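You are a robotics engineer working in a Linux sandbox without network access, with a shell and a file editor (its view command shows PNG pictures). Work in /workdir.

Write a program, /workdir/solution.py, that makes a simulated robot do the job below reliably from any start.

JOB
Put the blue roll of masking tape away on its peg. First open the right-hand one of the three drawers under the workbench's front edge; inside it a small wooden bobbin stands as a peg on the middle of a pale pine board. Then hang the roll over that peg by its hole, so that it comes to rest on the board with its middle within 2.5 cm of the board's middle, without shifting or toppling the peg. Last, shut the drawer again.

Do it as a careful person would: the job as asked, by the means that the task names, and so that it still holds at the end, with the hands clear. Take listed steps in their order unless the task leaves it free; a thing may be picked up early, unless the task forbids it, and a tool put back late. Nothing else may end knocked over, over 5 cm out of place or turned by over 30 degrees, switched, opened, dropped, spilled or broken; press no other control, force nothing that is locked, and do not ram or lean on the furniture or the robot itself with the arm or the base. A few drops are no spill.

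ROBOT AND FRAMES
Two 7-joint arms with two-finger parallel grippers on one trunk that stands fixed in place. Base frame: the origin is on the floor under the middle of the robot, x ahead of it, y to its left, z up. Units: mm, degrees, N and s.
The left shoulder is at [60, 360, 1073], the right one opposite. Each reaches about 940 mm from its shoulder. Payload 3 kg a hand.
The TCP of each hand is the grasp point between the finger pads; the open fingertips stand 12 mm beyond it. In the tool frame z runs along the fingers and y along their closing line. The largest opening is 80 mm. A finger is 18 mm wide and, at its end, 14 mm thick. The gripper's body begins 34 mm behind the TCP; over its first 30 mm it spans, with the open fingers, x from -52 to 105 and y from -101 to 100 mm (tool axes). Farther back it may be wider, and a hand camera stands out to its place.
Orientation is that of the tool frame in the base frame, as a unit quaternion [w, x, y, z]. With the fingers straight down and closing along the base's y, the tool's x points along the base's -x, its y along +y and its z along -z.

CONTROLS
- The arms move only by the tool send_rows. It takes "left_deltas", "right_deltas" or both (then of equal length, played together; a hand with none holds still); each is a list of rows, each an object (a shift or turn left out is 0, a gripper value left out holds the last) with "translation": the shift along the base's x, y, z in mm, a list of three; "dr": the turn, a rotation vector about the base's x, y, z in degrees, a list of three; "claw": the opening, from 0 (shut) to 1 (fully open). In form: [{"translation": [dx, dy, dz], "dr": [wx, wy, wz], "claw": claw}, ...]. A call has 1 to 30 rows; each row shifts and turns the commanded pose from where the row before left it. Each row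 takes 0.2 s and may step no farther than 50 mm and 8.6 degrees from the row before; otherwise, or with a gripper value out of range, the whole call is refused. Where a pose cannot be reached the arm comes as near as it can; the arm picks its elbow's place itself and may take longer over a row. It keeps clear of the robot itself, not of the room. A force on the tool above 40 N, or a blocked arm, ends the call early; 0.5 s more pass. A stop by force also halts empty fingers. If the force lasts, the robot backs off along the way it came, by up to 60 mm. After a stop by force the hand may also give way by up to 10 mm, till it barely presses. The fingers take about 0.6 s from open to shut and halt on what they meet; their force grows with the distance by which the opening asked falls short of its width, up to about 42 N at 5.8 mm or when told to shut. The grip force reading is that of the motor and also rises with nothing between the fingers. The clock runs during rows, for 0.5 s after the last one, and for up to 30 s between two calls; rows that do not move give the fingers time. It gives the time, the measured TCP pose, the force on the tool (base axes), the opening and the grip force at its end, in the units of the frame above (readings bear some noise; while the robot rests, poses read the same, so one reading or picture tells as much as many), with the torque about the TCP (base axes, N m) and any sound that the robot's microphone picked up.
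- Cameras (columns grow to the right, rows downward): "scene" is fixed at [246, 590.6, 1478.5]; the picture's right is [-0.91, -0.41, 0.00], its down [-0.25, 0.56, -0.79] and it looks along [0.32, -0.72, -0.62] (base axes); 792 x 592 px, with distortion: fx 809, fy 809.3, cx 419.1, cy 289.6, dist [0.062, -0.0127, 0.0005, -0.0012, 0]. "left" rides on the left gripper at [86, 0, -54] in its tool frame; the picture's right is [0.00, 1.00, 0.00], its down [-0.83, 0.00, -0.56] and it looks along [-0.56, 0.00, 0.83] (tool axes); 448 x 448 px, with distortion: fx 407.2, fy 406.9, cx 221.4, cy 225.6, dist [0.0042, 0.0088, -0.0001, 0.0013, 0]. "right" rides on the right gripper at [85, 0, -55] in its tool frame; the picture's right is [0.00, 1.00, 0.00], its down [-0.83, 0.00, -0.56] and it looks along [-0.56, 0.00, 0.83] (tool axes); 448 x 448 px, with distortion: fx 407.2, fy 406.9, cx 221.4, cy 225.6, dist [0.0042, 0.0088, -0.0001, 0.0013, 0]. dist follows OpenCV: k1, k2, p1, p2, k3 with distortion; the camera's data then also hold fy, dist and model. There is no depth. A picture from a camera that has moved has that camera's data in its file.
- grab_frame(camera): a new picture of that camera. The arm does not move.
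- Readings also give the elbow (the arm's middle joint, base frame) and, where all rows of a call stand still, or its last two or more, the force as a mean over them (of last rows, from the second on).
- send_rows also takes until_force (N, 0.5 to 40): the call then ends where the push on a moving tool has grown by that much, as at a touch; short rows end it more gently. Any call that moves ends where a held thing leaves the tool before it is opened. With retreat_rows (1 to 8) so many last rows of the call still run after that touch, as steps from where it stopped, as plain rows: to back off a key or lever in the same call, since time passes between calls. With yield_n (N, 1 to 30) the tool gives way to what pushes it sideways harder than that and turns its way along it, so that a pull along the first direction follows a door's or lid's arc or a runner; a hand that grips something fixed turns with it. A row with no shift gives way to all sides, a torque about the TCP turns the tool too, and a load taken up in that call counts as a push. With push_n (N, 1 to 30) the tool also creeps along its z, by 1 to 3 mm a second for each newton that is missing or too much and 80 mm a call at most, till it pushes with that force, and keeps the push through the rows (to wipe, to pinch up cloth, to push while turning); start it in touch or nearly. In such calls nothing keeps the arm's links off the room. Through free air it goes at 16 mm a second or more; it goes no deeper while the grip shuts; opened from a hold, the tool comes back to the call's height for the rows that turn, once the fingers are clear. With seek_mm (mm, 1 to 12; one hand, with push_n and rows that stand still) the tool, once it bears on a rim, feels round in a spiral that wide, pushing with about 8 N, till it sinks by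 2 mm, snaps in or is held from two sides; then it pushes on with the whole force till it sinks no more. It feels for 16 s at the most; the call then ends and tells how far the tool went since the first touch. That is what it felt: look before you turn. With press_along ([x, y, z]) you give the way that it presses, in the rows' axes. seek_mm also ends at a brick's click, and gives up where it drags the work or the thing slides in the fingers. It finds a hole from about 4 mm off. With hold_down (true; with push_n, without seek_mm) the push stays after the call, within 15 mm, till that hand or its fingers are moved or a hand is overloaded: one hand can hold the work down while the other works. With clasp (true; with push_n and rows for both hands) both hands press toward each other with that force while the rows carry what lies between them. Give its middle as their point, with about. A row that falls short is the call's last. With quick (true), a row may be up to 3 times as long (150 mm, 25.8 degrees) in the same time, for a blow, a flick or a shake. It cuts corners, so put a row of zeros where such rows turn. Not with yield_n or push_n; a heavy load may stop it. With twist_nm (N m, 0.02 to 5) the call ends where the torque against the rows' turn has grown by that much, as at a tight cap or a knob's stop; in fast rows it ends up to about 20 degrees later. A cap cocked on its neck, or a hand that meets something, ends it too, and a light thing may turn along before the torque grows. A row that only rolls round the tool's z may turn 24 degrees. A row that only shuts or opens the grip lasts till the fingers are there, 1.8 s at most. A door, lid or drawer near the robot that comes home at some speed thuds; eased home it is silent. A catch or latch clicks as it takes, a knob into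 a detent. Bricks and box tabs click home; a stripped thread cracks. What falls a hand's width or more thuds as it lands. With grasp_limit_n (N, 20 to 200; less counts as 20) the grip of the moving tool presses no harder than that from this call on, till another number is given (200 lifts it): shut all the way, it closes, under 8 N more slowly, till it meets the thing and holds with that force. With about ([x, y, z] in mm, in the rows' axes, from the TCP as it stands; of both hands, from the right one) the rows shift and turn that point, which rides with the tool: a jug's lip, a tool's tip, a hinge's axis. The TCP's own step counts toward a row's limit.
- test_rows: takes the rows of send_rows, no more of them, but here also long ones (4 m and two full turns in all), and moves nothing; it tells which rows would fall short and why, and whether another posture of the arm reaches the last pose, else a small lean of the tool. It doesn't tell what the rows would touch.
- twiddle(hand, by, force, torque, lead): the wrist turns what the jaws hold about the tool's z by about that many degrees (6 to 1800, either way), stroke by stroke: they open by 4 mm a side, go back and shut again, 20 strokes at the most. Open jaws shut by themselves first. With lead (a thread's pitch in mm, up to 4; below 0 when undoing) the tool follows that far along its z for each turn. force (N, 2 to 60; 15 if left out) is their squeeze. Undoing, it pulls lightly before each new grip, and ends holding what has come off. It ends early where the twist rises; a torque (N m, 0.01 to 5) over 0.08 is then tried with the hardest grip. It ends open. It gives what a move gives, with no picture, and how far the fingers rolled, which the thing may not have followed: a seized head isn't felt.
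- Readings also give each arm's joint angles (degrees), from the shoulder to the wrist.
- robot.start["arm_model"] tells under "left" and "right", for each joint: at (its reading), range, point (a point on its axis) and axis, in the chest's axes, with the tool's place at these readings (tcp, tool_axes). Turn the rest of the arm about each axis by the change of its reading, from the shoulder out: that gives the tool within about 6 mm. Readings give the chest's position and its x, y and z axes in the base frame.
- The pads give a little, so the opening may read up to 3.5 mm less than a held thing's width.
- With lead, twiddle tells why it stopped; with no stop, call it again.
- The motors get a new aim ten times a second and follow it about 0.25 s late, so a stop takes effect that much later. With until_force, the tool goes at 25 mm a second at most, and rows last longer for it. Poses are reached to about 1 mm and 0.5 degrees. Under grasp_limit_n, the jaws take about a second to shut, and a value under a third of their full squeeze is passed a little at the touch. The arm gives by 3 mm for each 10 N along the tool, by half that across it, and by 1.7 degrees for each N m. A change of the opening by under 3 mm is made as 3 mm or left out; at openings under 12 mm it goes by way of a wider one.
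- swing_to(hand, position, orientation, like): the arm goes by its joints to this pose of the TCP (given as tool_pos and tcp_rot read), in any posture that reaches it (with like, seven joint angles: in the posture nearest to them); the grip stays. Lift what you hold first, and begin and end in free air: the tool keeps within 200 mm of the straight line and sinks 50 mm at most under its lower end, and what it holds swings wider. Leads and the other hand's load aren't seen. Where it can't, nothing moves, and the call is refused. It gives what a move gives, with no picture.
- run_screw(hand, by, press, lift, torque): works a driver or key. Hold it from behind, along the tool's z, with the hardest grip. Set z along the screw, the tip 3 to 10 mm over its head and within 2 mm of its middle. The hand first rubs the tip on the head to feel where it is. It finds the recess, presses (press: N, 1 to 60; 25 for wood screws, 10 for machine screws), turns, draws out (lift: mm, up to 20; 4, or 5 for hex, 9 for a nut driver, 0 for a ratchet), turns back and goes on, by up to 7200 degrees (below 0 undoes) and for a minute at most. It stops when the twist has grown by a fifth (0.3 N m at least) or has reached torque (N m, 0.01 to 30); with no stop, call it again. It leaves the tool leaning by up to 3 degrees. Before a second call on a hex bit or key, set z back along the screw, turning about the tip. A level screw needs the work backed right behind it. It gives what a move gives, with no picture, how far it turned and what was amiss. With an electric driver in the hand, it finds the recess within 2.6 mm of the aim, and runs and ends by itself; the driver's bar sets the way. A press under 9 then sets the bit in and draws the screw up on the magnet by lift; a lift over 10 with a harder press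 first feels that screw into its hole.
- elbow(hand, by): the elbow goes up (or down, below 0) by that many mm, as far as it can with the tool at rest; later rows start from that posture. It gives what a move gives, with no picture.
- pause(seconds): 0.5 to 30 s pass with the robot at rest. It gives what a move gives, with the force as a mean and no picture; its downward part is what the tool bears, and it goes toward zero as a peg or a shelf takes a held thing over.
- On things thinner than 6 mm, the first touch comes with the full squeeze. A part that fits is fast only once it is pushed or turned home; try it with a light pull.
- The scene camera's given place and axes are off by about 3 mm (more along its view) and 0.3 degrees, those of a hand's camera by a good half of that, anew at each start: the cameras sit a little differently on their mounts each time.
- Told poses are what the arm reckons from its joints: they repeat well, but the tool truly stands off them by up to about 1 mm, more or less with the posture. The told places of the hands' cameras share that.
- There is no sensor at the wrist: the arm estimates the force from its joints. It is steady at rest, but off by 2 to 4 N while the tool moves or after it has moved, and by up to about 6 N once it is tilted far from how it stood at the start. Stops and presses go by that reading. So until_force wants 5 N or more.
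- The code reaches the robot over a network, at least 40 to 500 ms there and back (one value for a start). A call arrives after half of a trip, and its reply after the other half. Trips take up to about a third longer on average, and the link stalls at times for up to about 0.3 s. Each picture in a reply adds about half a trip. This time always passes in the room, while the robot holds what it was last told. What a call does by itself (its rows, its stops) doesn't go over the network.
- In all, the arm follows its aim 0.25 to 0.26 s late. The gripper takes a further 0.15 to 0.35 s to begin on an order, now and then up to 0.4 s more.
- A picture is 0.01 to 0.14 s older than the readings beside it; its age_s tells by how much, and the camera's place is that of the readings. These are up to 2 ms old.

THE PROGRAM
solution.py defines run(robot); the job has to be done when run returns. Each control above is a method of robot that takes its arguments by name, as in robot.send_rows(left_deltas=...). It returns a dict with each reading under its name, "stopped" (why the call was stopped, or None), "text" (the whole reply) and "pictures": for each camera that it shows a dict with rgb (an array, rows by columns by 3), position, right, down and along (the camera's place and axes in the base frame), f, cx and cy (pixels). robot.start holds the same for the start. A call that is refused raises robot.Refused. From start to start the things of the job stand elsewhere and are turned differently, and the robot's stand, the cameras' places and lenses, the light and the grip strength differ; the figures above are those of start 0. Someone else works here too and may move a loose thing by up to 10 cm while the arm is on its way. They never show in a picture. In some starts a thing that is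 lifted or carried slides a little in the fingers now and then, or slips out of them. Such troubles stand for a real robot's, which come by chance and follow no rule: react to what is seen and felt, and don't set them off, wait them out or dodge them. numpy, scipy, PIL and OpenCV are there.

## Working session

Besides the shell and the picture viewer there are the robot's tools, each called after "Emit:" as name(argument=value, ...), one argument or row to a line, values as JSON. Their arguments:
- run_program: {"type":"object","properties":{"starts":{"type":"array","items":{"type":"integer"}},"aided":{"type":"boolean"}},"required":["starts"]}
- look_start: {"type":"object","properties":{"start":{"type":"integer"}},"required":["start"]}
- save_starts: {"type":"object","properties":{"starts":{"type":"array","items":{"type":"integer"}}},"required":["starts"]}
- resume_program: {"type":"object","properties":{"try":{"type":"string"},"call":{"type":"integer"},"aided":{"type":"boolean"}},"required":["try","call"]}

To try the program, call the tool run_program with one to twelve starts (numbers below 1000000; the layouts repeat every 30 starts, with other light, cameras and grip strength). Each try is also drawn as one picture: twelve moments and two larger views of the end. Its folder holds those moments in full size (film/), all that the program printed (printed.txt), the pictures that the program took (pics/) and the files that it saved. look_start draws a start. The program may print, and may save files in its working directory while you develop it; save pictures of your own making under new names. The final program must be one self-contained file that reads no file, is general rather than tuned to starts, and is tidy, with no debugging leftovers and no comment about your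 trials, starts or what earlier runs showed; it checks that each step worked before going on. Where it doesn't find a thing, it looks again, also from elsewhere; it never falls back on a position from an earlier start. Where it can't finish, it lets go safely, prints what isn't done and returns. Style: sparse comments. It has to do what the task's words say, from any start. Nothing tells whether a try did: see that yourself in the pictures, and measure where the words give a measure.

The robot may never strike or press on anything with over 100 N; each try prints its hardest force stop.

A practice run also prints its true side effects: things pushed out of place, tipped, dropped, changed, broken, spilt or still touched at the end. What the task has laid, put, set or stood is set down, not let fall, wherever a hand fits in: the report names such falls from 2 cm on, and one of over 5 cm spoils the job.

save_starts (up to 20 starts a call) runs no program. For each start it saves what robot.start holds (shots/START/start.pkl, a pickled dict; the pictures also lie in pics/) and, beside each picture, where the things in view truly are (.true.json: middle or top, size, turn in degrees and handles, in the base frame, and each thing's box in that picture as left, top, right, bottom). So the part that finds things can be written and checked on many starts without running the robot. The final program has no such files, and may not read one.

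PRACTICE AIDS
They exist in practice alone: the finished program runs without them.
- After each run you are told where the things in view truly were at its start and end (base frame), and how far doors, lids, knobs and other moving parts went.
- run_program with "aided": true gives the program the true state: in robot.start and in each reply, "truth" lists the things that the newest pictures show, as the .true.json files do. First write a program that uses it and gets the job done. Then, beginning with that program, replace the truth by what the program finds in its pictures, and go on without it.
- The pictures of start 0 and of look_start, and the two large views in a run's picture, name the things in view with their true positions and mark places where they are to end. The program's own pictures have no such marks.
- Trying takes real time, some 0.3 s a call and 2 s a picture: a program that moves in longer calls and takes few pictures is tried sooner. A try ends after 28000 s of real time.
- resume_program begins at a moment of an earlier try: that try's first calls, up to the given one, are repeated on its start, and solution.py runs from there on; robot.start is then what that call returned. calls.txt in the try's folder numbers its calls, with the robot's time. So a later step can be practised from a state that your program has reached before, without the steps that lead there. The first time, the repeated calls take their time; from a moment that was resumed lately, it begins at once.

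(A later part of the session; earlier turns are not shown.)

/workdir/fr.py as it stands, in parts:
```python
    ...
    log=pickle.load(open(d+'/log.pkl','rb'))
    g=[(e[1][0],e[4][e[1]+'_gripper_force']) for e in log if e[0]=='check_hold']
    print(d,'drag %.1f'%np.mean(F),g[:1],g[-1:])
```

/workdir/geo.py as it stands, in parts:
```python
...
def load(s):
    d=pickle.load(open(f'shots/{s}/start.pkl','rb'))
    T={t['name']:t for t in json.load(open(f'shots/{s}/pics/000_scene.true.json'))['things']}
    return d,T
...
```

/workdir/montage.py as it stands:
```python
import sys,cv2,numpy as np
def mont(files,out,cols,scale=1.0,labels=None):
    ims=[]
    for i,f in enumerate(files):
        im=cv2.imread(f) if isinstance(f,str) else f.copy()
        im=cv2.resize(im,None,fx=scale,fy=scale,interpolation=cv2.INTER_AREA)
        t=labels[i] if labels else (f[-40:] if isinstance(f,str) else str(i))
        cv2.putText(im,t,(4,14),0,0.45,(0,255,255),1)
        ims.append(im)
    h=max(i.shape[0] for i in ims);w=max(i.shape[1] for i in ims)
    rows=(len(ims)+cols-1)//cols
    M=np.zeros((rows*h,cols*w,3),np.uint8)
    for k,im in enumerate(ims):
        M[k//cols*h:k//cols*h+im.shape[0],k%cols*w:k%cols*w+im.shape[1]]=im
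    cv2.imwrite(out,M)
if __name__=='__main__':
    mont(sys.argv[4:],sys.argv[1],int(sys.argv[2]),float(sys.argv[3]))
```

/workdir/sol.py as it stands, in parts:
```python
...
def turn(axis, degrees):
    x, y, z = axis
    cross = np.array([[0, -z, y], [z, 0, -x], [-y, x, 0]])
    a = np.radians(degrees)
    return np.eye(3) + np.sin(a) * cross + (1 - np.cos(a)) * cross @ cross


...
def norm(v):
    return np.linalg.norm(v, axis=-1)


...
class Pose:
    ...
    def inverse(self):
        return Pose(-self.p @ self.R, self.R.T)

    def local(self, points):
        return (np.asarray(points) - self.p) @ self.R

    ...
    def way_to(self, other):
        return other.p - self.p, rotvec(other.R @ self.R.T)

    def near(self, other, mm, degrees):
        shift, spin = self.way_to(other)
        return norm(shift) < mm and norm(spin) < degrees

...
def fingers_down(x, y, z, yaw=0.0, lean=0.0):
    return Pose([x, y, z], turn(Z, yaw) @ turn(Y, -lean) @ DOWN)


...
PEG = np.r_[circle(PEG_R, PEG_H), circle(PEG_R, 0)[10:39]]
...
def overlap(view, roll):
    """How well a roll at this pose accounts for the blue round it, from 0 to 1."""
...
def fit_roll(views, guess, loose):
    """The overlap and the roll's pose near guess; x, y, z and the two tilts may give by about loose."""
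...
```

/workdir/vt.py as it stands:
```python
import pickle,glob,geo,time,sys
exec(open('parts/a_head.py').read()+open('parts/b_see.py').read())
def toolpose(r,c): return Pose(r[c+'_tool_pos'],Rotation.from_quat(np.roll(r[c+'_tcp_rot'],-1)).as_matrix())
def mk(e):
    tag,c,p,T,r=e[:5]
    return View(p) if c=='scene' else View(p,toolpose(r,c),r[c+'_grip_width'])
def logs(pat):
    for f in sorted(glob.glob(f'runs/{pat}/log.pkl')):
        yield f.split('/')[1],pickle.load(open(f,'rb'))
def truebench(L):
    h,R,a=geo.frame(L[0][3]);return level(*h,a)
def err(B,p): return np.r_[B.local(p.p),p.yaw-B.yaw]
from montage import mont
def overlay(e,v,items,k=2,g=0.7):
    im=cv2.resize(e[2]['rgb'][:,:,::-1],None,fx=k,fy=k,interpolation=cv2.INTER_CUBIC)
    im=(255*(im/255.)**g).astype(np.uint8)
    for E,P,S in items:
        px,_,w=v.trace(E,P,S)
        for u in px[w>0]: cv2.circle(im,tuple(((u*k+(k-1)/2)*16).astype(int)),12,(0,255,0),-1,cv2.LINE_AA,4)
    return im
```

```bash
cd /workdir && grep -A30 "^287.0 right carry" runs/012_start7/moves.txt | sed 's/ q \[.*\]//; s/drawer.*peg/peg/' | cut -c1-150; echo; grep -A150 "w 0\.\|w -0" runs/012_start20/moves.txt | grep "picture\|find_roll\|plan_pick" | sed 's/drawer.*//' | cut -c1-150 | head -64
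```

```text
287.0 right carry<move_roll [463.3  71.1 765.1] F [-0.1  0.7  1.6] w 15.9 
   picture 34 check_hold right tape [437.0, 33.0, 759.0] 176 peg [416.0, 9.0, 720.0]
   find_held_roll [432.1  37.9 761.9] yaw -36.1 tilt 5.3 (0.1 s)
   check_hold [  6.5 -45.1   2.4] yaw 0.3 tilt 169.6 (0.1 s)
   plan_carry [469.3  62.7 718.9] yaw -45.7 tilt 169.6 (0.0 s)
288.3 right carry<move_roll [463.4  71.2 770.3] F [-0.9 -0.4  0.7] w 15.9 
   picture 35 check_hold right tape [438.0, 33.0, 764.0] 176 peg [416.0, 9.0, 720.0]
   find_held_roll [431.9  37.3 766.5] yaw -36.0 tilt 3.8 (0.1 s)
   check_hold [  6.6 -45.8   3. ] yaw 0.2 tilt 168.1 (0.1 s)
289.7 right carry<move_roll [469.3  63.7 765.5] F [0.4 1.4 0. ] w 15.9 
   picture 36 check_hold right tape [437.0, 31.0, 760.0] 179 peg [416.0, 9.0, 720.0]
   find_held_roll [432.7  35.9 762.7] yaw -45.9 tilt 1.3 (0.1 s)
   check_hold [  6.2 -45.6   2.7] yaw 0.1 tilt 168.7 (0.1 s)
291.9 right touch_down<carry [470.5  61.9 753.5] F [ 1.1 -0.4  3.3] w 15.9 stopped in row 6 (right hand): the force on the tool changed by as much as 
293.6 right touch_down<carry [470.1  62.5 753.3] F [ 1.5 -0.3  2.7] w 15.9 stopped in row 5 (right hand): the force on the tool changed by as much as 
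297.6 right touch_down<carry [470.2  63.1 744. ] F [0.5 1.  4.8] w 17.3 stopped in row 17 (right hand): the force on the tool changed by as much as wa
   picture 37 check_hold right tape [438.0, 30.0, 745.0] 172 peg [416.0, 9.0, 720.0]
   find_held_roll [432.3  34.2 742.8] yaw -45.4 tilt 6.5 (0.1 s)
   check_hold [  6.4 -47.2   2.1] yaw -0.6 tilt 165.1 (0.1 s)
   plan_carry [686.7   1.2 878.5] yaw -45.8 tilt 165.1 (0.0 s)
299.1 right carry<put_back [469.1  62.6 768. ] F [ 1.3  2.2 -1.3] w 15.9 
   picture 38 check_hold right tape [437.0, 29.0, 764.0] 178 peg [416.0, 9.0, 720.0]
   find_held_roll [432.5  33.7 765.6] yaw -45.3 tilt 1.5 (0.1 s)
   check_hold [  5.6 -46.2   2.4] yaw -0.2 tilt 169.3 (0.1 s)
   plan_carry [685.8   1.  876.5] yaw -46.0 tilt 169.3 (0.0 s)
301.6 right carry<put_back [550.1 140.  766.9] F [-3.  -1.6 -0.5] w 15.9 
   picture 39 check_hold right tape [518.0, 107.0, 762.0] 178 peg [416.0, 9.0, 720.0]
   find_held_roll [512.7 111.9 763.2] yaw -46.2 tilt 0.3 (0.1 s)
   check_hold [  6.1 -46.5   2.3] yaw -0.2 tilt 169.2 (0.1 s)
304.2 right carry<put_back [549.8 141.3 896.9] F [-1.  -1.1  0.5] w 15.9 
   picture 40 check_hold right tape [518.0, 108.0, 892.0] 178 peg [416.0, 9.0, 720.0]

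   plan_pick left [-20.5   8.4  28.4 117.2  -8.6  43.8  15.2] 0 [  1.5 -47.    6.8] yaw -0.0 tilt 168.0 (0.4 s)
   picture 6 plan_move left tape [694.0, 236.0, 863.0] 0 
   picture 7 pick left tape [694.0, 236.0, 863.0] 0 
   find_roll [691.1 239.5 862.9] yaw 2.5 tilt 0.0 (0.1 s)
   picture 8 pick left tape [694.0, 236.0, 863.0] 0 
   find_roll [691.  239.2 862.9] yaw 2.5 tilt 0.0 (0.1 s)
   picture 9 pick left tape [694.0, 236.0, 863.0] 0 
   find_roll [691.1 239.6 862.9] yaw 2.5 tilt 0.0 (0.1 s)
   picture 10 check_hold left tape [691.0, 241.0, 863.0] 0 
   picture 11 check_hold left tape [691.0, 241.0, 883.0] 0 
   picture 12 hang_roll left tape [582.0, 82.0, 754.0] 59 
   find_roll [610.6 111.9 719.3] yaw 2.4 tilt 51.6 (1.6 s)
   picture 13 survey left tape [582.0, 82.0, 754.0] 59 
   picture 14 survey left tape [582.0, 82.0, 754.0] 59 
   find_roll [580.8  84.9 752.2] yaw 1.7 tilt 56.1 (3.7 s)
   plan_pick left [  37.5   -9.7   -6.1  143.3 -101.    27.4   47.6] -75 [  0.  -47.    5.5] yaw -0.0 tilt 180.0 (0.8 s)
   picture 15 plan_move left tape [582.0, 82.0, 754.0] 59 
   picture 16 pick left tape [582.0, 82.0, 754.0] 59 
   find_roll [580.6  85.8 754.9] yaw 1.5 tilt 58.2 (5.0 s)
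   picture 17 pick left tape [582.0, 82.0, 754.0] 59 
   find_roll None (4.4 s)
   picture 18 hang_roll right tape [582.0, 82.0, 754.0] 59 
   find_roll [631.2 118.4 700.9] yaw -2.2 tilt 49.5 (1.5 s)
   picture 19 survey right tape [582.0, 82.0, 754.0] 59 
   picture 20 survey right tape [582.0, 82.0, 754.0] 59 
   find_roll [582.2  81.6 755.1] yaw 1.4 tilt 57.6 (0.4 s)
   plan_pick left [   8.6  -11.7   21.2  144.3 -104.    22.8   68. ] -60 [  0.  -47.    5.5] yaw -0.0 tilt 180.0 (0.9 s)
   picture 21 plan_move left tape [582.0, 82.0, 754.0] 59 
   picture 22 pick left tape [582.0, 82.0, 754.0] 59 
   find_roll [582.8  81.8 754.4] yaw 1.7 tilt 57.6 (4.3 s)
   picture 23 pick left tape [582.0, 82.0, 754.0] 59 
   find_roll None (3.9 s)
   picture 24 hang_roll right tape [582.0, 82.0, 754.0] 59 
   find_roll [612.5 108.9 719.3] yaw 4.0 tilt 20.7 (1.6 s)
   picture 25 survey right tape [582.0, 82.0, 754.0] 59 
   picture 26 survey right tape [582.0, 82.0, 754.0] 59 
   find_roll [582.1  81.4 755.2] yaw 1.5 tilt 57.9 (0.4 s)
   plan_pick left [  38.4   -9.7   -6.   143.6 -104.    28.9   51. ] -75 [  0.  -47.    5.5] yaw -0.0 tilt 180.0 (1.0 s)
   picture 27 plan_move left tape [582.0, 82.0, 754.0] 59 
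   picture 28 pick left tape [582.0, 82.0, 754.0] 59 
   find_roll [582.5  81.7 754.6] yaw 1.6 tilt 57.8 (4.4 s)
   picture 29 pick left tape [582.0, 82.0, 754.0] 59 
   find_roll [582.2  81.5 755.1] yaw 1.1 tilt 57.9 (3.9 s)
   picture 30 hang_roll right tape [582.0, 82.0, 754.0] 59 
   find_roll [613.3 108.  719.9] yaw 1.7 tilt 52.3 (0.9 s)
   picture 31 survey right tape [582.0, 82.0, 754.0] 59 
   picture 32 survey right tape [582.0, 82.0, 754.0] 59 
   find_roll [582.2  81.5 755. ] yaw 1.4 tilt 57.7 (0.4 s)
   plan_pick left [   7.8  -13.2   20.9  145.7 -105.4   21.9   84. ] -45 [  0.  -47.    5.5] yaw -0.0 tilt 180.0 (0.9 s)
   picture 33 plan_move left tape [582.0, 82.0, 754.0] 59 
   picture 34 pick left tape [582.0, 82.0, 754.0] 59 
   find_roll [582.8  81.8 754.2] yaw 1.5 tilt 57.5 (4.2 s)
   picture 35 pick left tape [582.0, 82.0, 754.0] 59 
   find_roll None (3.8 s)
   picture 36 hang_roll right tape [582.0, 82.0, 754.0] 59 
   find_roll [614.7 108.7 718.4] yaw 2.5 tilt 51.9 (0.9 s)
   picture 37 survey right tape [582.0, 82.0, 754.0] 59 
   picture 38 survey right tape [582.0, 82.0, 754.0] 59 
   find_roll [582.6  81.5 754.9] yaw 1.5 tilt 57.4 (0.4 s)
   plan_pick left [   7.7  -13.    21.   145.5 -104.7   21.7   83.2] -45 [  0.  -47.    5.5] yaw -0.0 tilt 180.0 (0.9 s)
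   picture 39 plan_move left tape [582.0, 82.0, 754.0] 59 
   picture 40 pick left tape [582.0, 82.0, 754.0] 59 
   find_roll [583.2  82.  754. ] yaw 1.5 tilt 57.5 (4.2 s)
   picture 41 pick left tape [582.0, 82.0, 754.0] 59 
```

```bash
cd /workdir && cat > t12.py <<'E'
from vt import *
ims=[];lab=[]
for r,ids in (('012_start17',(10,11,12)),('012_start28',(18,19,20)),('012_start7',(33,34)),('012_start20',(12,13,14,16))):
    L=pickle.load(open(f'runs/{r}/log.pkl','rb'))
    for i in ids:
        v=mk(L[i]);im=L[i][2]['rgb'][:,:,::-1].copy()
        for m,c in ((v.blue,(0,255,0)),(1-v.free,(0,0,255))):
            cv2.drawContours(im,cv2.findContours(m.astype(np.uint8),cv2.RETR_LIST,cv2.CHAIN_APPROX_NONE)[0],-1,c,1)
        ims.append(im);lab.append(f'{r} {i} {L[i][0]}')
mont(ims,'v/a.png',4,0.85,lab)
E
python t12.py
```

```text
(no output)
```

View /workdir/v/a.png

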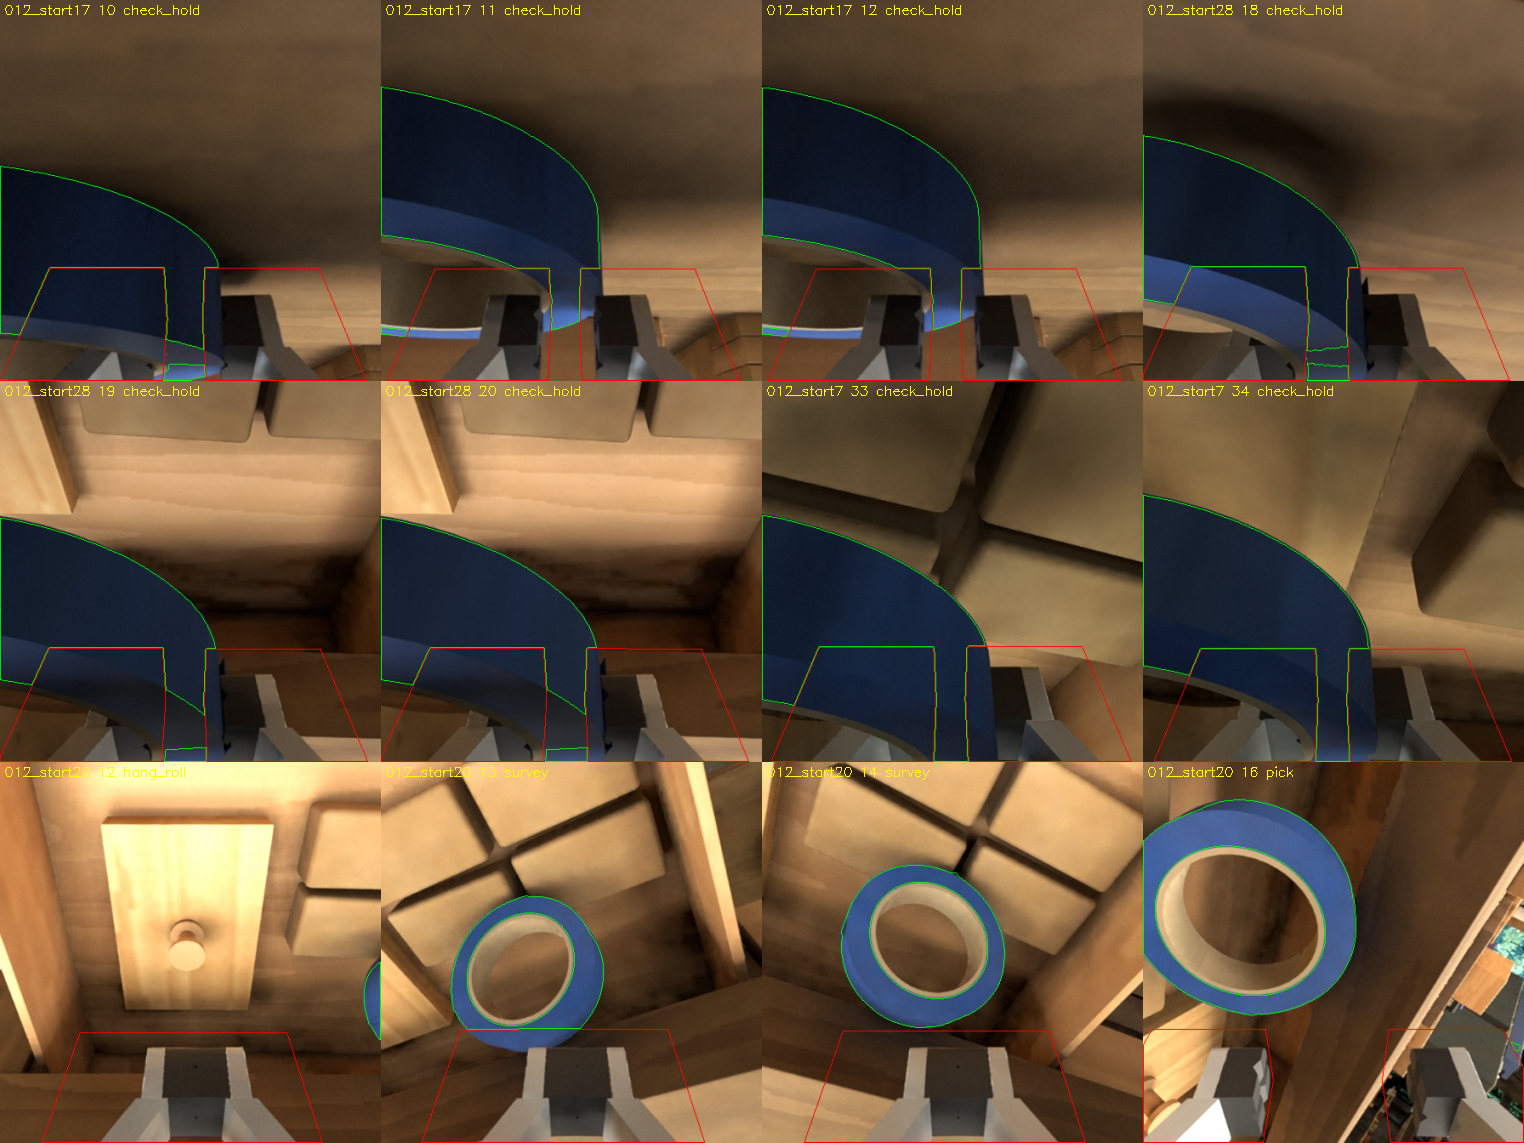

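```bash
cd /workdir && grep "picture\|find_peg" runs/012_start7/moves.txt | cut -c1-150 | sed -n 4,75p; grep -o "peg \[.*" runs/011_start7/moves.txt | uniq -c
```

```text
   picture 3 check_opening right tape [626.0, -257.0, 873.0] 0 drawer 357.9 peg [431.0, 26.0, 720.0]
   picture 4 locate_peg left tape [626.0, -257.0, 873.0] 0 drawer 357.9 peg [431.0, 26.0, 720.0]
   find_peg [432.7  30.7 700.2] yaw -46.1 tilt 0.0 (0.1 s)
   picture 5 hang_roll scene tape [626.0, -257.0, 873.0] 0 drawer 357.9 peg [431.0, 26.0, 720.0]
   picture 6 locate_roll left tape [626.0, -257.0, 873.0] 0 drawer 357.9 peg [431.0, 26.0, 720.0]
   picture 7 plan_move right tape [626.0, -257.0, 873.0] 0 drawer 357.9 peg [431.0, 26.0, 720.0]
   find_peg [426.2  29.5 704. ] yaw -46.1 tilt 0.0 (0.1 s)
   picture 8 pick right tape [626.0, -257.0, 873.0] 0 drawer 357.9 peg [431.0, 26.0, 720.0]
   picture 9 pick right tape [626.0, -257.0, 873.0] 0 drawer 357.9 peg [431.0, 26.0, 720.0]
   picture 10 pick right tape [626.0, -257.0, 873.0] 0 drawer 357.9 peg [431.0, 26.0, 720.0]
   picture 11 check_hold right tape [624.0, -255.0, 873.0] 0 drawer 357.9 peg [431.0, 26.0, 720.0]
   picture 12 check_hold right tape [624.0, -256.0, 892.0] 0 drawer 357.9 peg [431.0, 26.0, 720.0]
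   picture 13 hang_roll right tape [533.0, 158.0, 724.0] 180 drawer 357.9 peg [431.0, 26.0, 720.0]
   find_peg [426.3  29.5 704.1] yaw -46.1 tilt 0.0 (0.1 s)
   picture 14 survey left tape [533.0, 158.0, 724.0] 180 drawer 357.9 peg [431.0, 26.0, 720.0]
   picture 15 survey left tape [533.0, 158.0, 724.0] 180 drawer 357.9 peg [431.0, 26.0, 720.0]
   picture 16 plan_move right tape [533.0, 158.0, 724.0] 180 drawer 357.9 peg [431.0, 26.0, 720.0]
   find_peg [426.2  29.4 704. ] yaw -46.1 tilt 0.0 (0.1 s)
   picture 17 pick right tape [533.0, 158.0, 724.0] 180 drawer 357.9 peg [431.0, 26.0, 720.0]
   picture 18 pick right tape [533.0, 158.0, 724.0] 180 drawer 357.9 peg [431.0, 26.0, 720.0]
   picture 19 pick right tape [533.0, 158.0, 724.0] 180 drawer 357.9 peg [431.0, 26.0, 720.0]
   picture 20 pick right tape [533.0, 158.0, 724.0] 180 drawer 357.9 peg [431.0, 26.0, 720.0]
   picture 21 pick right tape [533.0, 158.0, 724.0] 180 drawer 357.9 peg [431.0, 26.0, 720.0]
   picture 22 pick right tape [533.0, 158.0, 724.0] 180 drawer 357.9 peg [431.0, 26.0, 720.0]
   picture 23 hang_roll right tape [533.0, 158.0, 724.0] 180 drawer 357.9 peg [431.0, 26.0, 720.0]
   find_peg [426.2  29.3 704.1] yaw -46.1 tilt 0.0 (0.1 s)
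   picture 24 survey left tape [533.0, 158.0, 724.0] 180 drawer 357.9 peg [431.0, 26.0, 720.0]
   picture 25 survey left tape [533.0, 158.0, 724.0] 180 drawer 357.9 peg [431.0, 26.0, 720.0]
   picture 26 plan_move right tape [533.0, 158.0, 724.0] 180 drawer 357.9 peg [431.0, 26.0, 720.0]
   find_peg [426.3  29.1 703.9] yaw -46.1 tilt 0.0 (0.1 s)
   picture 27 pick right tape [533.0, 158.0, 724.0] 180 drawer 357.9 peg [431.0, 26.0, 720.0]
   picture 28 pick right tape [533.0, 158.0, 724.0] 180 drawer 357.9 peg [431.0, 26.0, 720.0]
   picture 29 pick right tape [533.0, 158.0, 724.0] 180 drawer 357.9 peg [431.0, 26.0, 720.0]
   picture 30 pick right tape [533.0, 158.0, 724.0] 180 drawer 357.9 peg [431.0, 26.0, 720.0]
   picture 31 pick right tape [533.0, 158.0, 724.0] 180 drawer 357.9 peg [431.0, 26.0, 720.0]
   picture 32 check_hold right tape [542.0, 155.0, 724.0] 180 drawer 357.9 peg [431.0, 26.0, 720.0]
   picture 33 check_hold right tape [541.0, 155.0, 766.0] 180 drawer 357.9 peg [431.0, 26.0, 720.0]
   picture 34 check_hold right tape [437.0, 33.0, 759.0] 176 drawer 357.9 peg [416.0, 9.0, 720.0]
   picture 35 check_hold right tape [438.0, 33.0, 764.0] 176 drawer 357.9 peg [416.0, 9.0, 720.0]
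   picture 36 check_hold right tape [437.0, 31.0, 760.0] 179 drawer 357.9 peg [416.0, 9.0, 720.0]
   picture 37 check_hold right tape [438.0, 30.0, 745.0] 172 drawer 357.9 peg [416.0, 9.0, 720.0]
   picture 38 check_hold right tape [437.0, 29.0, 764.0] 178 drawer 357.9 peg [416.0, 9.0, 720.0]
   picture 39 check_hold right tape [518.0, 107.0, 762.0] 178 drawer 357.9 peg [416.0, 9.0, 720.0]
   picture 40 check_hold right tape [518.0, 108.0, 892.0] 178 drawer 357.9 peg [416.0, 9.0, 720.0]
   picture 41 check_hold right tape [654.0, -33.0, 891.0] 178 drawer 357.9 peg [416.0, 9.0, 720.0]
   picture 42 hang_roll right tape [653.0, -33.0, 873.0] 180 drawer 357.9 peg [416.0, 9.0, 720.0]
   find_peg [411.6  13.  703.9] yaw -46.0 tilt 0.0 (0.1 s)
   picture 43 locate_roll left tape [653.0, -33.0, 873.0] 180 drawer 357.9 peg [416.0, 9.0, 720.0]
   picture 44 plan_move right tape [653.0, -33.0, 873.0] 180 drawer 357.9 peg [416.0, 9.0, 720.0]
   find_peg [411.7  13.  703.9] yaw -46.1 tilt 0.0 (0.1 s)
   picture 45 pick right tape [653.0, -33.0, 873.0] 180 drawer 357.9 peg [416.0, 9.0, 720.0]
   picture 46 pick right tape [653.0, -33.0, 873.0] 180 drawer 357.9 peg [416.0, 9.0, 720.0]
   picture 47 pick right tape [653.0, -33.0, 873.0] 180 drawer 357.9 peg [416.0, 9.0, 720.0]
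   picture 48 check_hold right tape [651.0, -32.0, 873.0] 180 drawer 357.9 peg [416.0, 9.0, 720.0]
   picture 49 check_hold right tape [651.0, -32.0, 896.0] 180 drawer 357.9 peg [416.0, 9.0, 720.0]
   picture 50 check_hold right tape [503.0, 95.0, 894.0] 177 drawer 357.9 peg [416.0, 9.0, 720.0]
   picture 51 check_hold right tape [502.0, 94.0, 762.0] 177 drawer 357.9 peg [416.0, 9.0, 720.0]
   picture 52 check_hold right tape [422.0, 17.0, 763.0] 177 drawer 357.9 peg [416.0, 9.0, 720.0]
   picture 53 hang_roll right tape [423.0, 16.0, 714.0] 180 drawer 357.9 peg [416.0, 9.0, 720.0]
   find_peg [412.   12.8 703.9] yaw -46.1 tilt 0.0 (0.1 s)
   picture 54 check_opening right tape [671.0, -242.0, 714.0] 180 drawer 0.0 peg [664.0, -248.0, 720.0]
      1 peg [432.0, 25.0, 720.0]
      1 peg [ 451.5  174.9 1050.4] F [ 0.1  0.  -1.7] w 79.9 q [ 24. -18.   1. 142.   0.  57. -21.] 
      1 peg [432.0, 25.0, 720.0]
      1 peg [433.9  29.3 699.9] yaw -46.2 tilt 0.0 (0.1 s)
      3 peg [432.0, 25.0, 720.0]
      1 peg [427.3  28.2 704. ] yaw -46.1 tilt 0.0 (0.1 s)
      6 peg [432.0, 25.0, 720.0]
      1 peg [427.5  28.1 703.9] yaw -46.1 tilt 0.0 (0.1 s)
      5 peg [432.0, 25.0, 720.0]
      5 peg [430.0, 23.0, 720.0]
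```

```bash
cd /workdir && ls runs/012_start7 runs/012_start7/film; grep -n "28[2-9]\.\|29[0-9]\." runs/012_start7/calls.txt | cut -c1-400 | head -20; cat > t12.py <<'E'
from vt import *
ims=[];lab=[]
for r,ids in (('012_start7',(26,31,32,33,34,35,37,42)),):
    L=pickle.load(open(f'runs/{r}/log.pkl','rb'))
    for i in ids:
        im=L[i][2]['rgb'][:,:,::-1].copy()
        ims.append((255*(im/255.)**.7).astype(np.uint8));lab.append(f'{r} {i} {L[i][0]}')
        print(i,L[i][3]['beech bobbin'],L[i][3]['masking tape']) if i in (33,34) else 0
mont(ims,'v/a.png',4,0.85,lab)
E
python t12.py
```

```text
runs/012_start7:
calls.txt
film
film.png
log.pkl
moves.txt
pics
printed.txt
solution.py

runs/012_start7/film:
00_0s.png
01_32s.png
02_54s.png
03_74s.png
04_98s.png
05_125s.png
06_159s.png
07_206s.png
08_257s.png
09_304s.png
10_378s.png
11_448s.png
135:135 282.5 s send_rows
136:136 282.6 s grab_frame
137:137 284.2 s send_rows
138:138 284.3 s grab_frame
139:139 287.0 s send_rows
140:140 287.2 s grab_frame
141:141 288.3 s send_rows
142:142 288.5 s grab_frame
143:143 289.7 s send_rows
144:144 289.9 s grab_frame
145:145 291.9 s send_rows
146:146 293.6 s send_rows
147:147 297.6 s send_rows
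148:148 297.8 s grab_frame
149:149 299.1 s send_rows
150:150 299.3 s grab_frame
33 {'name': 'beech bobbin', 'centre': [431.0, 26.0, 720.0], 'size': [30.0, 30.0, 36.0], 'yaw': -136.0, 'tilt': 0, 'foot_top_z': [702.0, 738.0]} {'name': 'masking tape', 'centre': [541.0, 155.0, 766.0], 'size': [112.0, 112.0, 25.0], 'yaw': -76.0, 'tilt': 180, 'foot_top_z': [754.0, 779.0]}
34 {'name': 'beech bobbin', 'centre': [416.0, 9.0, 720.0], 'size': [30.0, 30.0, 36.0], 'yaw': -122.0, 'tilt': 0, 'foot_top_z': [702.0, 738.0]} {'name': 'masking tape', 'centre': [437.0, 33.0, 759.0], 'size': [112.0, 112.0, 25.0], 'yaw': -81.0, 'tilt': 176, 'foot_top_z': [741.0, 777.0]}
```

View /workdir/v/a.png

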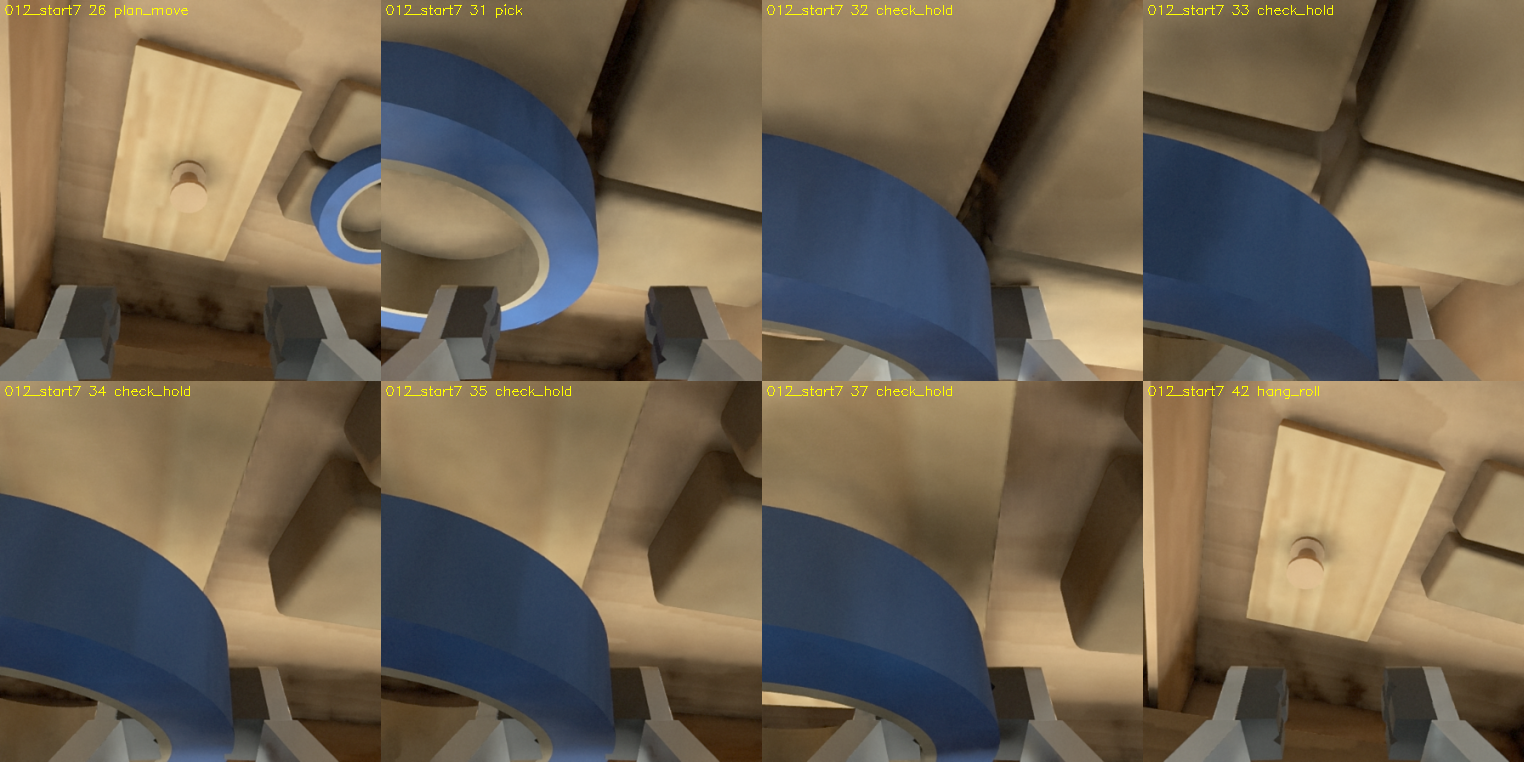

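```bash
cd /workdir && cat > t13.py <<'E'
from vt import *
np.set_printoptions(precision=0,suppress=True,linewidth=200)
N=0;H=[]
for pat in ('00[5-9]*','01*'):
  for n,L in logs(pat):
    prev=None
    try: b=truebench(L)
    except Exception: continue
    pegs=[]
    for i,e in enumerate(L):
        T=e[3]
        if 'beech bobbin' in T and 'pine shelf blank' in T and e[0] in('hang_roll',): pegs.append(norm(np.subtract(T['beech bobbin']['centre'],T['pine shelf blank']['centre'])[:2]))
        if e[0]!='check_hold': prev=None; continue
        tool=toolpose(e[4],e[1]);t=T['masking tape'];rel=tool.local(t['centre']);low=t['foot_top_z'][0]-tool.p[2];w=e[4][e[1]+'_grip_width']
        H.append((n,i,e,b))
        if prev is not None:
            N+=1
            if norm(rel-prev[0])>2.6 or low-prev[1]<-3: print(n,i,'from',b.local(prev[2]),'to',b.local(tool.p),'d',rel-prev[0],'dlow %.0f'%(low-prev[1]),'tilt',t['tilt'],'w',prev[3],w,'F',e[4][e[1]+'_gripper_force'])
        prev=rel,low,tool.p,w
    if pegs and max(pegs)>1.9: print('   PEG',n,np.array(pegs))
print(N)
pickle.dump([(n,i,e,b.p,b.R) for n,i,e,b in H],open('held.pkl','wb'))
E
python t13.py
```

```text
008_start12 11 from [149. 120. 157.] to [149. 120. 176.] d [ 4. -0. 19.] dlow -19 tilt 0 w 17.8 20.7 F 0.0
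008_start14 35 from [  61. -109.  182.] to [-162.    1.  178.] d [0. 1. 3.] dlow -4 tilt 3 w 16.0 15.7 F 35.4
008_start14 37 from [-162.    0.   50.] to [-162. -112.   50.] d [0. 0. 7.] dlow -6 tilt 3 w 15.7 15.4 F 34.9
008_start14 39 from [-162. -112.   58.] to [-162. -112.   57.] d [  2. -15.  50.] dlow -47 tilt 0 w 15.4 15.4 F 35.6
   PEG 008_start14 [2. 2. 2. 2.]
008_start4 26 from [ 81.  -9. 176.] to [-94.  52. 175.] d [-0. -0. -0.] dlow -3 tilt 2 w 18.9 18.9 F 42.0
008_start9 51 from [ 71.  46. 178.] to [ 81.  47. 176.] d [ 1. -0.  0.] dlow -4 tilt 4 w 17.5 16.3 F 35.0
008_start9 58 from [ 70.  46. 158.] to [ 70.  46. 177.] d [-0.  0.  0.] dlow -3 tilt 3 w 18.7 18.0 F 34.5
009_start28 12 from [118.  67. 179.] to [-139.   56.  175.] d [1. 1. 0.] dlow -6 tilt 6 w 18.2 17.8 F 42.8
009_start9 17 from [-94.  52. 179.] to [-93.  53.  52.] d [2. 1. 1.] dlow -3 tilt 2 w 17.8 17.0 F 35.1
010_start0 13 from [187. 178. 178.] to [-81.  56. 177.] d [-1. -0.  2.] dlow -5 tilt 5 w 18.9 18.5 F 42.0
010_start1 16 from [ 97. -95. 158.] to [ 97. -95. 178.] d [ 3.  1. 20.] dlow -20 tilt 0 w 18.6 21.6 F 1.7
010_start10 12 from [138. 128. 176.] to [-91.  53. 175.] d [-0.  0. -1.] dlow -4 tilt 2 w 16.0 16.0 F 38.9
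010_start27 19 from [-86.  52.  10.] to [-85.  53.  53.] d [ 8.  8. 43.] dlow -43 tilt 0 w 19.0 24.0 F 0.1
012_start17 11 from [194. 193. 158.] to [194. 193. 176.] d [ 8.  1. 16.] dlow -18 tilt 0 w 18.1 15.5 F 23.3
012_start28 19 from [ 77.  69. 179.] to [-140.   58.  175.] d [-0. -0.  0.] dlow -3 tilt 3 w 18.8 18.8 F 43.5
012_start28 29 from [ 84.  45. 177.] to [-132.   55.  175.] d [-0. -0. -1.] dlow -4 tilt 4 w 18.5 18.5 F 43.4
012_start7 34 from [-143.  104.   45.] to [-123.  -54.   42.] d [ 1. -0.  5.] dlow -10 tilt 176 w 15.9 15.9 F 25.5
012_start7 37 from [-114.  -55.   42.] to [-113.  -55.   21.] d [-1. -0. -5.] dlow -2 tilt 172 w 15.9 17.3 F 25.4
012_start7 38 from [-113.  -55.   21.] to [-113.  -56.   45.] d [ 0. -0.  4.] dlow 4 tilt 178 w 17.3 15.9 F 25.8
   PEG 012_start7 [ 0.  0.  0. 23. 23.]
238
```

```bash
cd /workdir && cat > t14.py <<'E'
from vt import *
np.set_printoptions(precision=1,suppress=True,linewidth=200)
H=pickle.load(open('held.pkl','rb'))
mode=sys.argv[1]
def new_held(view,guess):
    fits=[(0.75,None)]
    for sunk,tilt in ((0,0),(12,0),(0,-30),(0,30),(0,-60),(0,60)):
        m,r=fit_roll([view],guess@Pose(-Z*sunk,turn(Y,tilt)),(5,4,6,4,10))
        shift,spin=guess.way_to(r)
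        fits.append((m-norm(shift)/1000-norm(spin)/1000,r))
        if fits[-1][0]>0.93: break
    return max(fits,key=lambda f:f[0])[1]
E=[];last=None
for n,i,e,bp,bR in H:
    tool=toolpose(e[4],e[1]);t=e[3]['masking tape'];w=e[4][e[1]+'_grip_width']
    if last!=(n,i-1):
        if 10<t['tilt']<170: last=None; continue
        hold=tool.inverse()@Pose(t['centre'],turn(Z,tool.yaw));lean=180-hold.tilt
        hold=fingers_down(0,-np.sign(hold.p[1])*47,12.5-7+lean/8,lean=lean).inverse()
    last=(n,i)
    v=mk(e)
    if mode!='old':
        red,green,blue=np.moveaxis(v.tones,-1,0)
        v.blue=((blue-red>0.25)&(blue-green>0.12)).astype(np.uint8)
        v.free=v.free|v.blue
        if mode=='grey': v.free=v.free&((blue-red<0)|v.blue)
    r=(find_held_roll if mode=='old' else new_held)(v,tool@hold)
    if not r: print(n,i,'None',tool.local(t['centre']));continue
    d=tool.local(r.p)-tool.local(t['centre']);tt=min(t['tilt'],180-t['tilt']);m=overlap(v,r)
    E.append(np.r_[d,r.tilt-tt,m*100])
    if norm(d)>8 or abs(r.tilt-tt)>5: print(n,i,d,'%.0f %.0f m %.2f'%(r.tilt,tt,m))
    seen=tool.inverse()@r
    if not seen.near(hold,4,4) and norm(d)<8: hold=seen
E=np.array(E);print(mode,len(E),np.median(E,0),np.percentile(np.abs(E),90,0),E.std(0),np.percentile(E[:,4],[0,2,10]))
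E
(OMP_NUM_THREADS=1 python t14.py old > /tmp/a.txt 2>&1; OMP_NUM_THREADS=1 python t14.py grey > /tmp/c.txt 2>&1 ) &  OMP_NUM_THREADS=1 python t14.py new > /tmp/b.txt 2>&1; wait; cat /tmp/a.txt /tmp/b.txt /tmp/c.txt
```

```text
008_start12 11 [  8.8   8.  -26.8] 159 0 m 0.89
008_start14 37 [ 1.8 -0.1 -9.2] 7 3 m 0.99
008_start14 39 None [  2.9 -60.7  66.7]
009_start27 11 [-5.6 -0.2  5.8] 2 0 m 0.95
010_start1 16 [  8.5   8.3 -32. ] 157 0 m 0.89
010_start10 11 [ 9.8 -3.5  9.9] 18 0 m 0.93
010_start27 19 None [ 10.7 -37.8  52. ]
010_start27 20 None [ 10.7 -37.8  52. ]
012_start28 20 [ 8.4 -3.3  8.1] 14 3 m 0.92
012_start6 19 [-6.1 -1.   5.3] 3 1 m 0.93
012_start6 21 [-6.8 -1.9  5.4] 2 1 m 0.94
012_start7 35 [ 6.5  0.1 -5.9] 5 4 m 1.00
old 316 [ 1.   0.2 -0.2  0.6 99.2] [ 5.7  2.9  3.   2.2 99.6] [ 2.5  1.6  3.  12.6  2.2] [88.5 92.5 94.5]
012_start6 21 [-6.1 -1.9  5.8] 2 1 m 0.96
012_start7 35 [ 6.5  0.1 -4.9] 4 4 m 1.00
012_start7 38 [ 6.3  1.1 -7.8] 5 2 m 1.00
012_start7 40 [ 6.5  1.1 -6.4] 4 2 m 1.00
012_start7 41 [ 6.9  0.6 -6.1] 3 2 m 1.00
012_start7 48 [ 6.3  1.4 -5. ] 1 0 m 1.00
012_start7 52 [ 6.3  1.1 -5.4] 5 3 m 0.99
new 319 [ 0.9  0.6 -0.4  0.6 99.2] [ 3.7  2.7  3.8  2.1 99.6] [2.2 1.5 2.  1.  1.6] [92.6 93.7 95.6]
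012_start7 12 [ 6.4  1.7 -5.6] 1 0 m 0.99
012_start7 35 [ 6.6  0.1 -5.1] 4 4 m 1.00
012_start7 38 [ 6.3  0.6 -5.3] 3 2 m 1.00
012_start7 39 [ 7.1  0.7 -7.4] 5 2 m 1.00
012_start7 40 [ 6.8  0.9 -6.4] 4 2 m 1.00
012_start7 41 [ 7.3  0.8 -7.2] 4 2 m 1.00
012_start7 51 [ 6.4  0.4 -6.3] 5 3 m 1.00
012_start7 52 [ 6.5  1.1 -5.8] 5 3 m 1.00
grey 319 [ 1.2  0.6 -0.6  0.4 99.7] [ 3.7  2.7  3.4  1.6 99.8] [2.1 1.4 1.9 0.9 0.5] [93.7 99.2 99.4]
```

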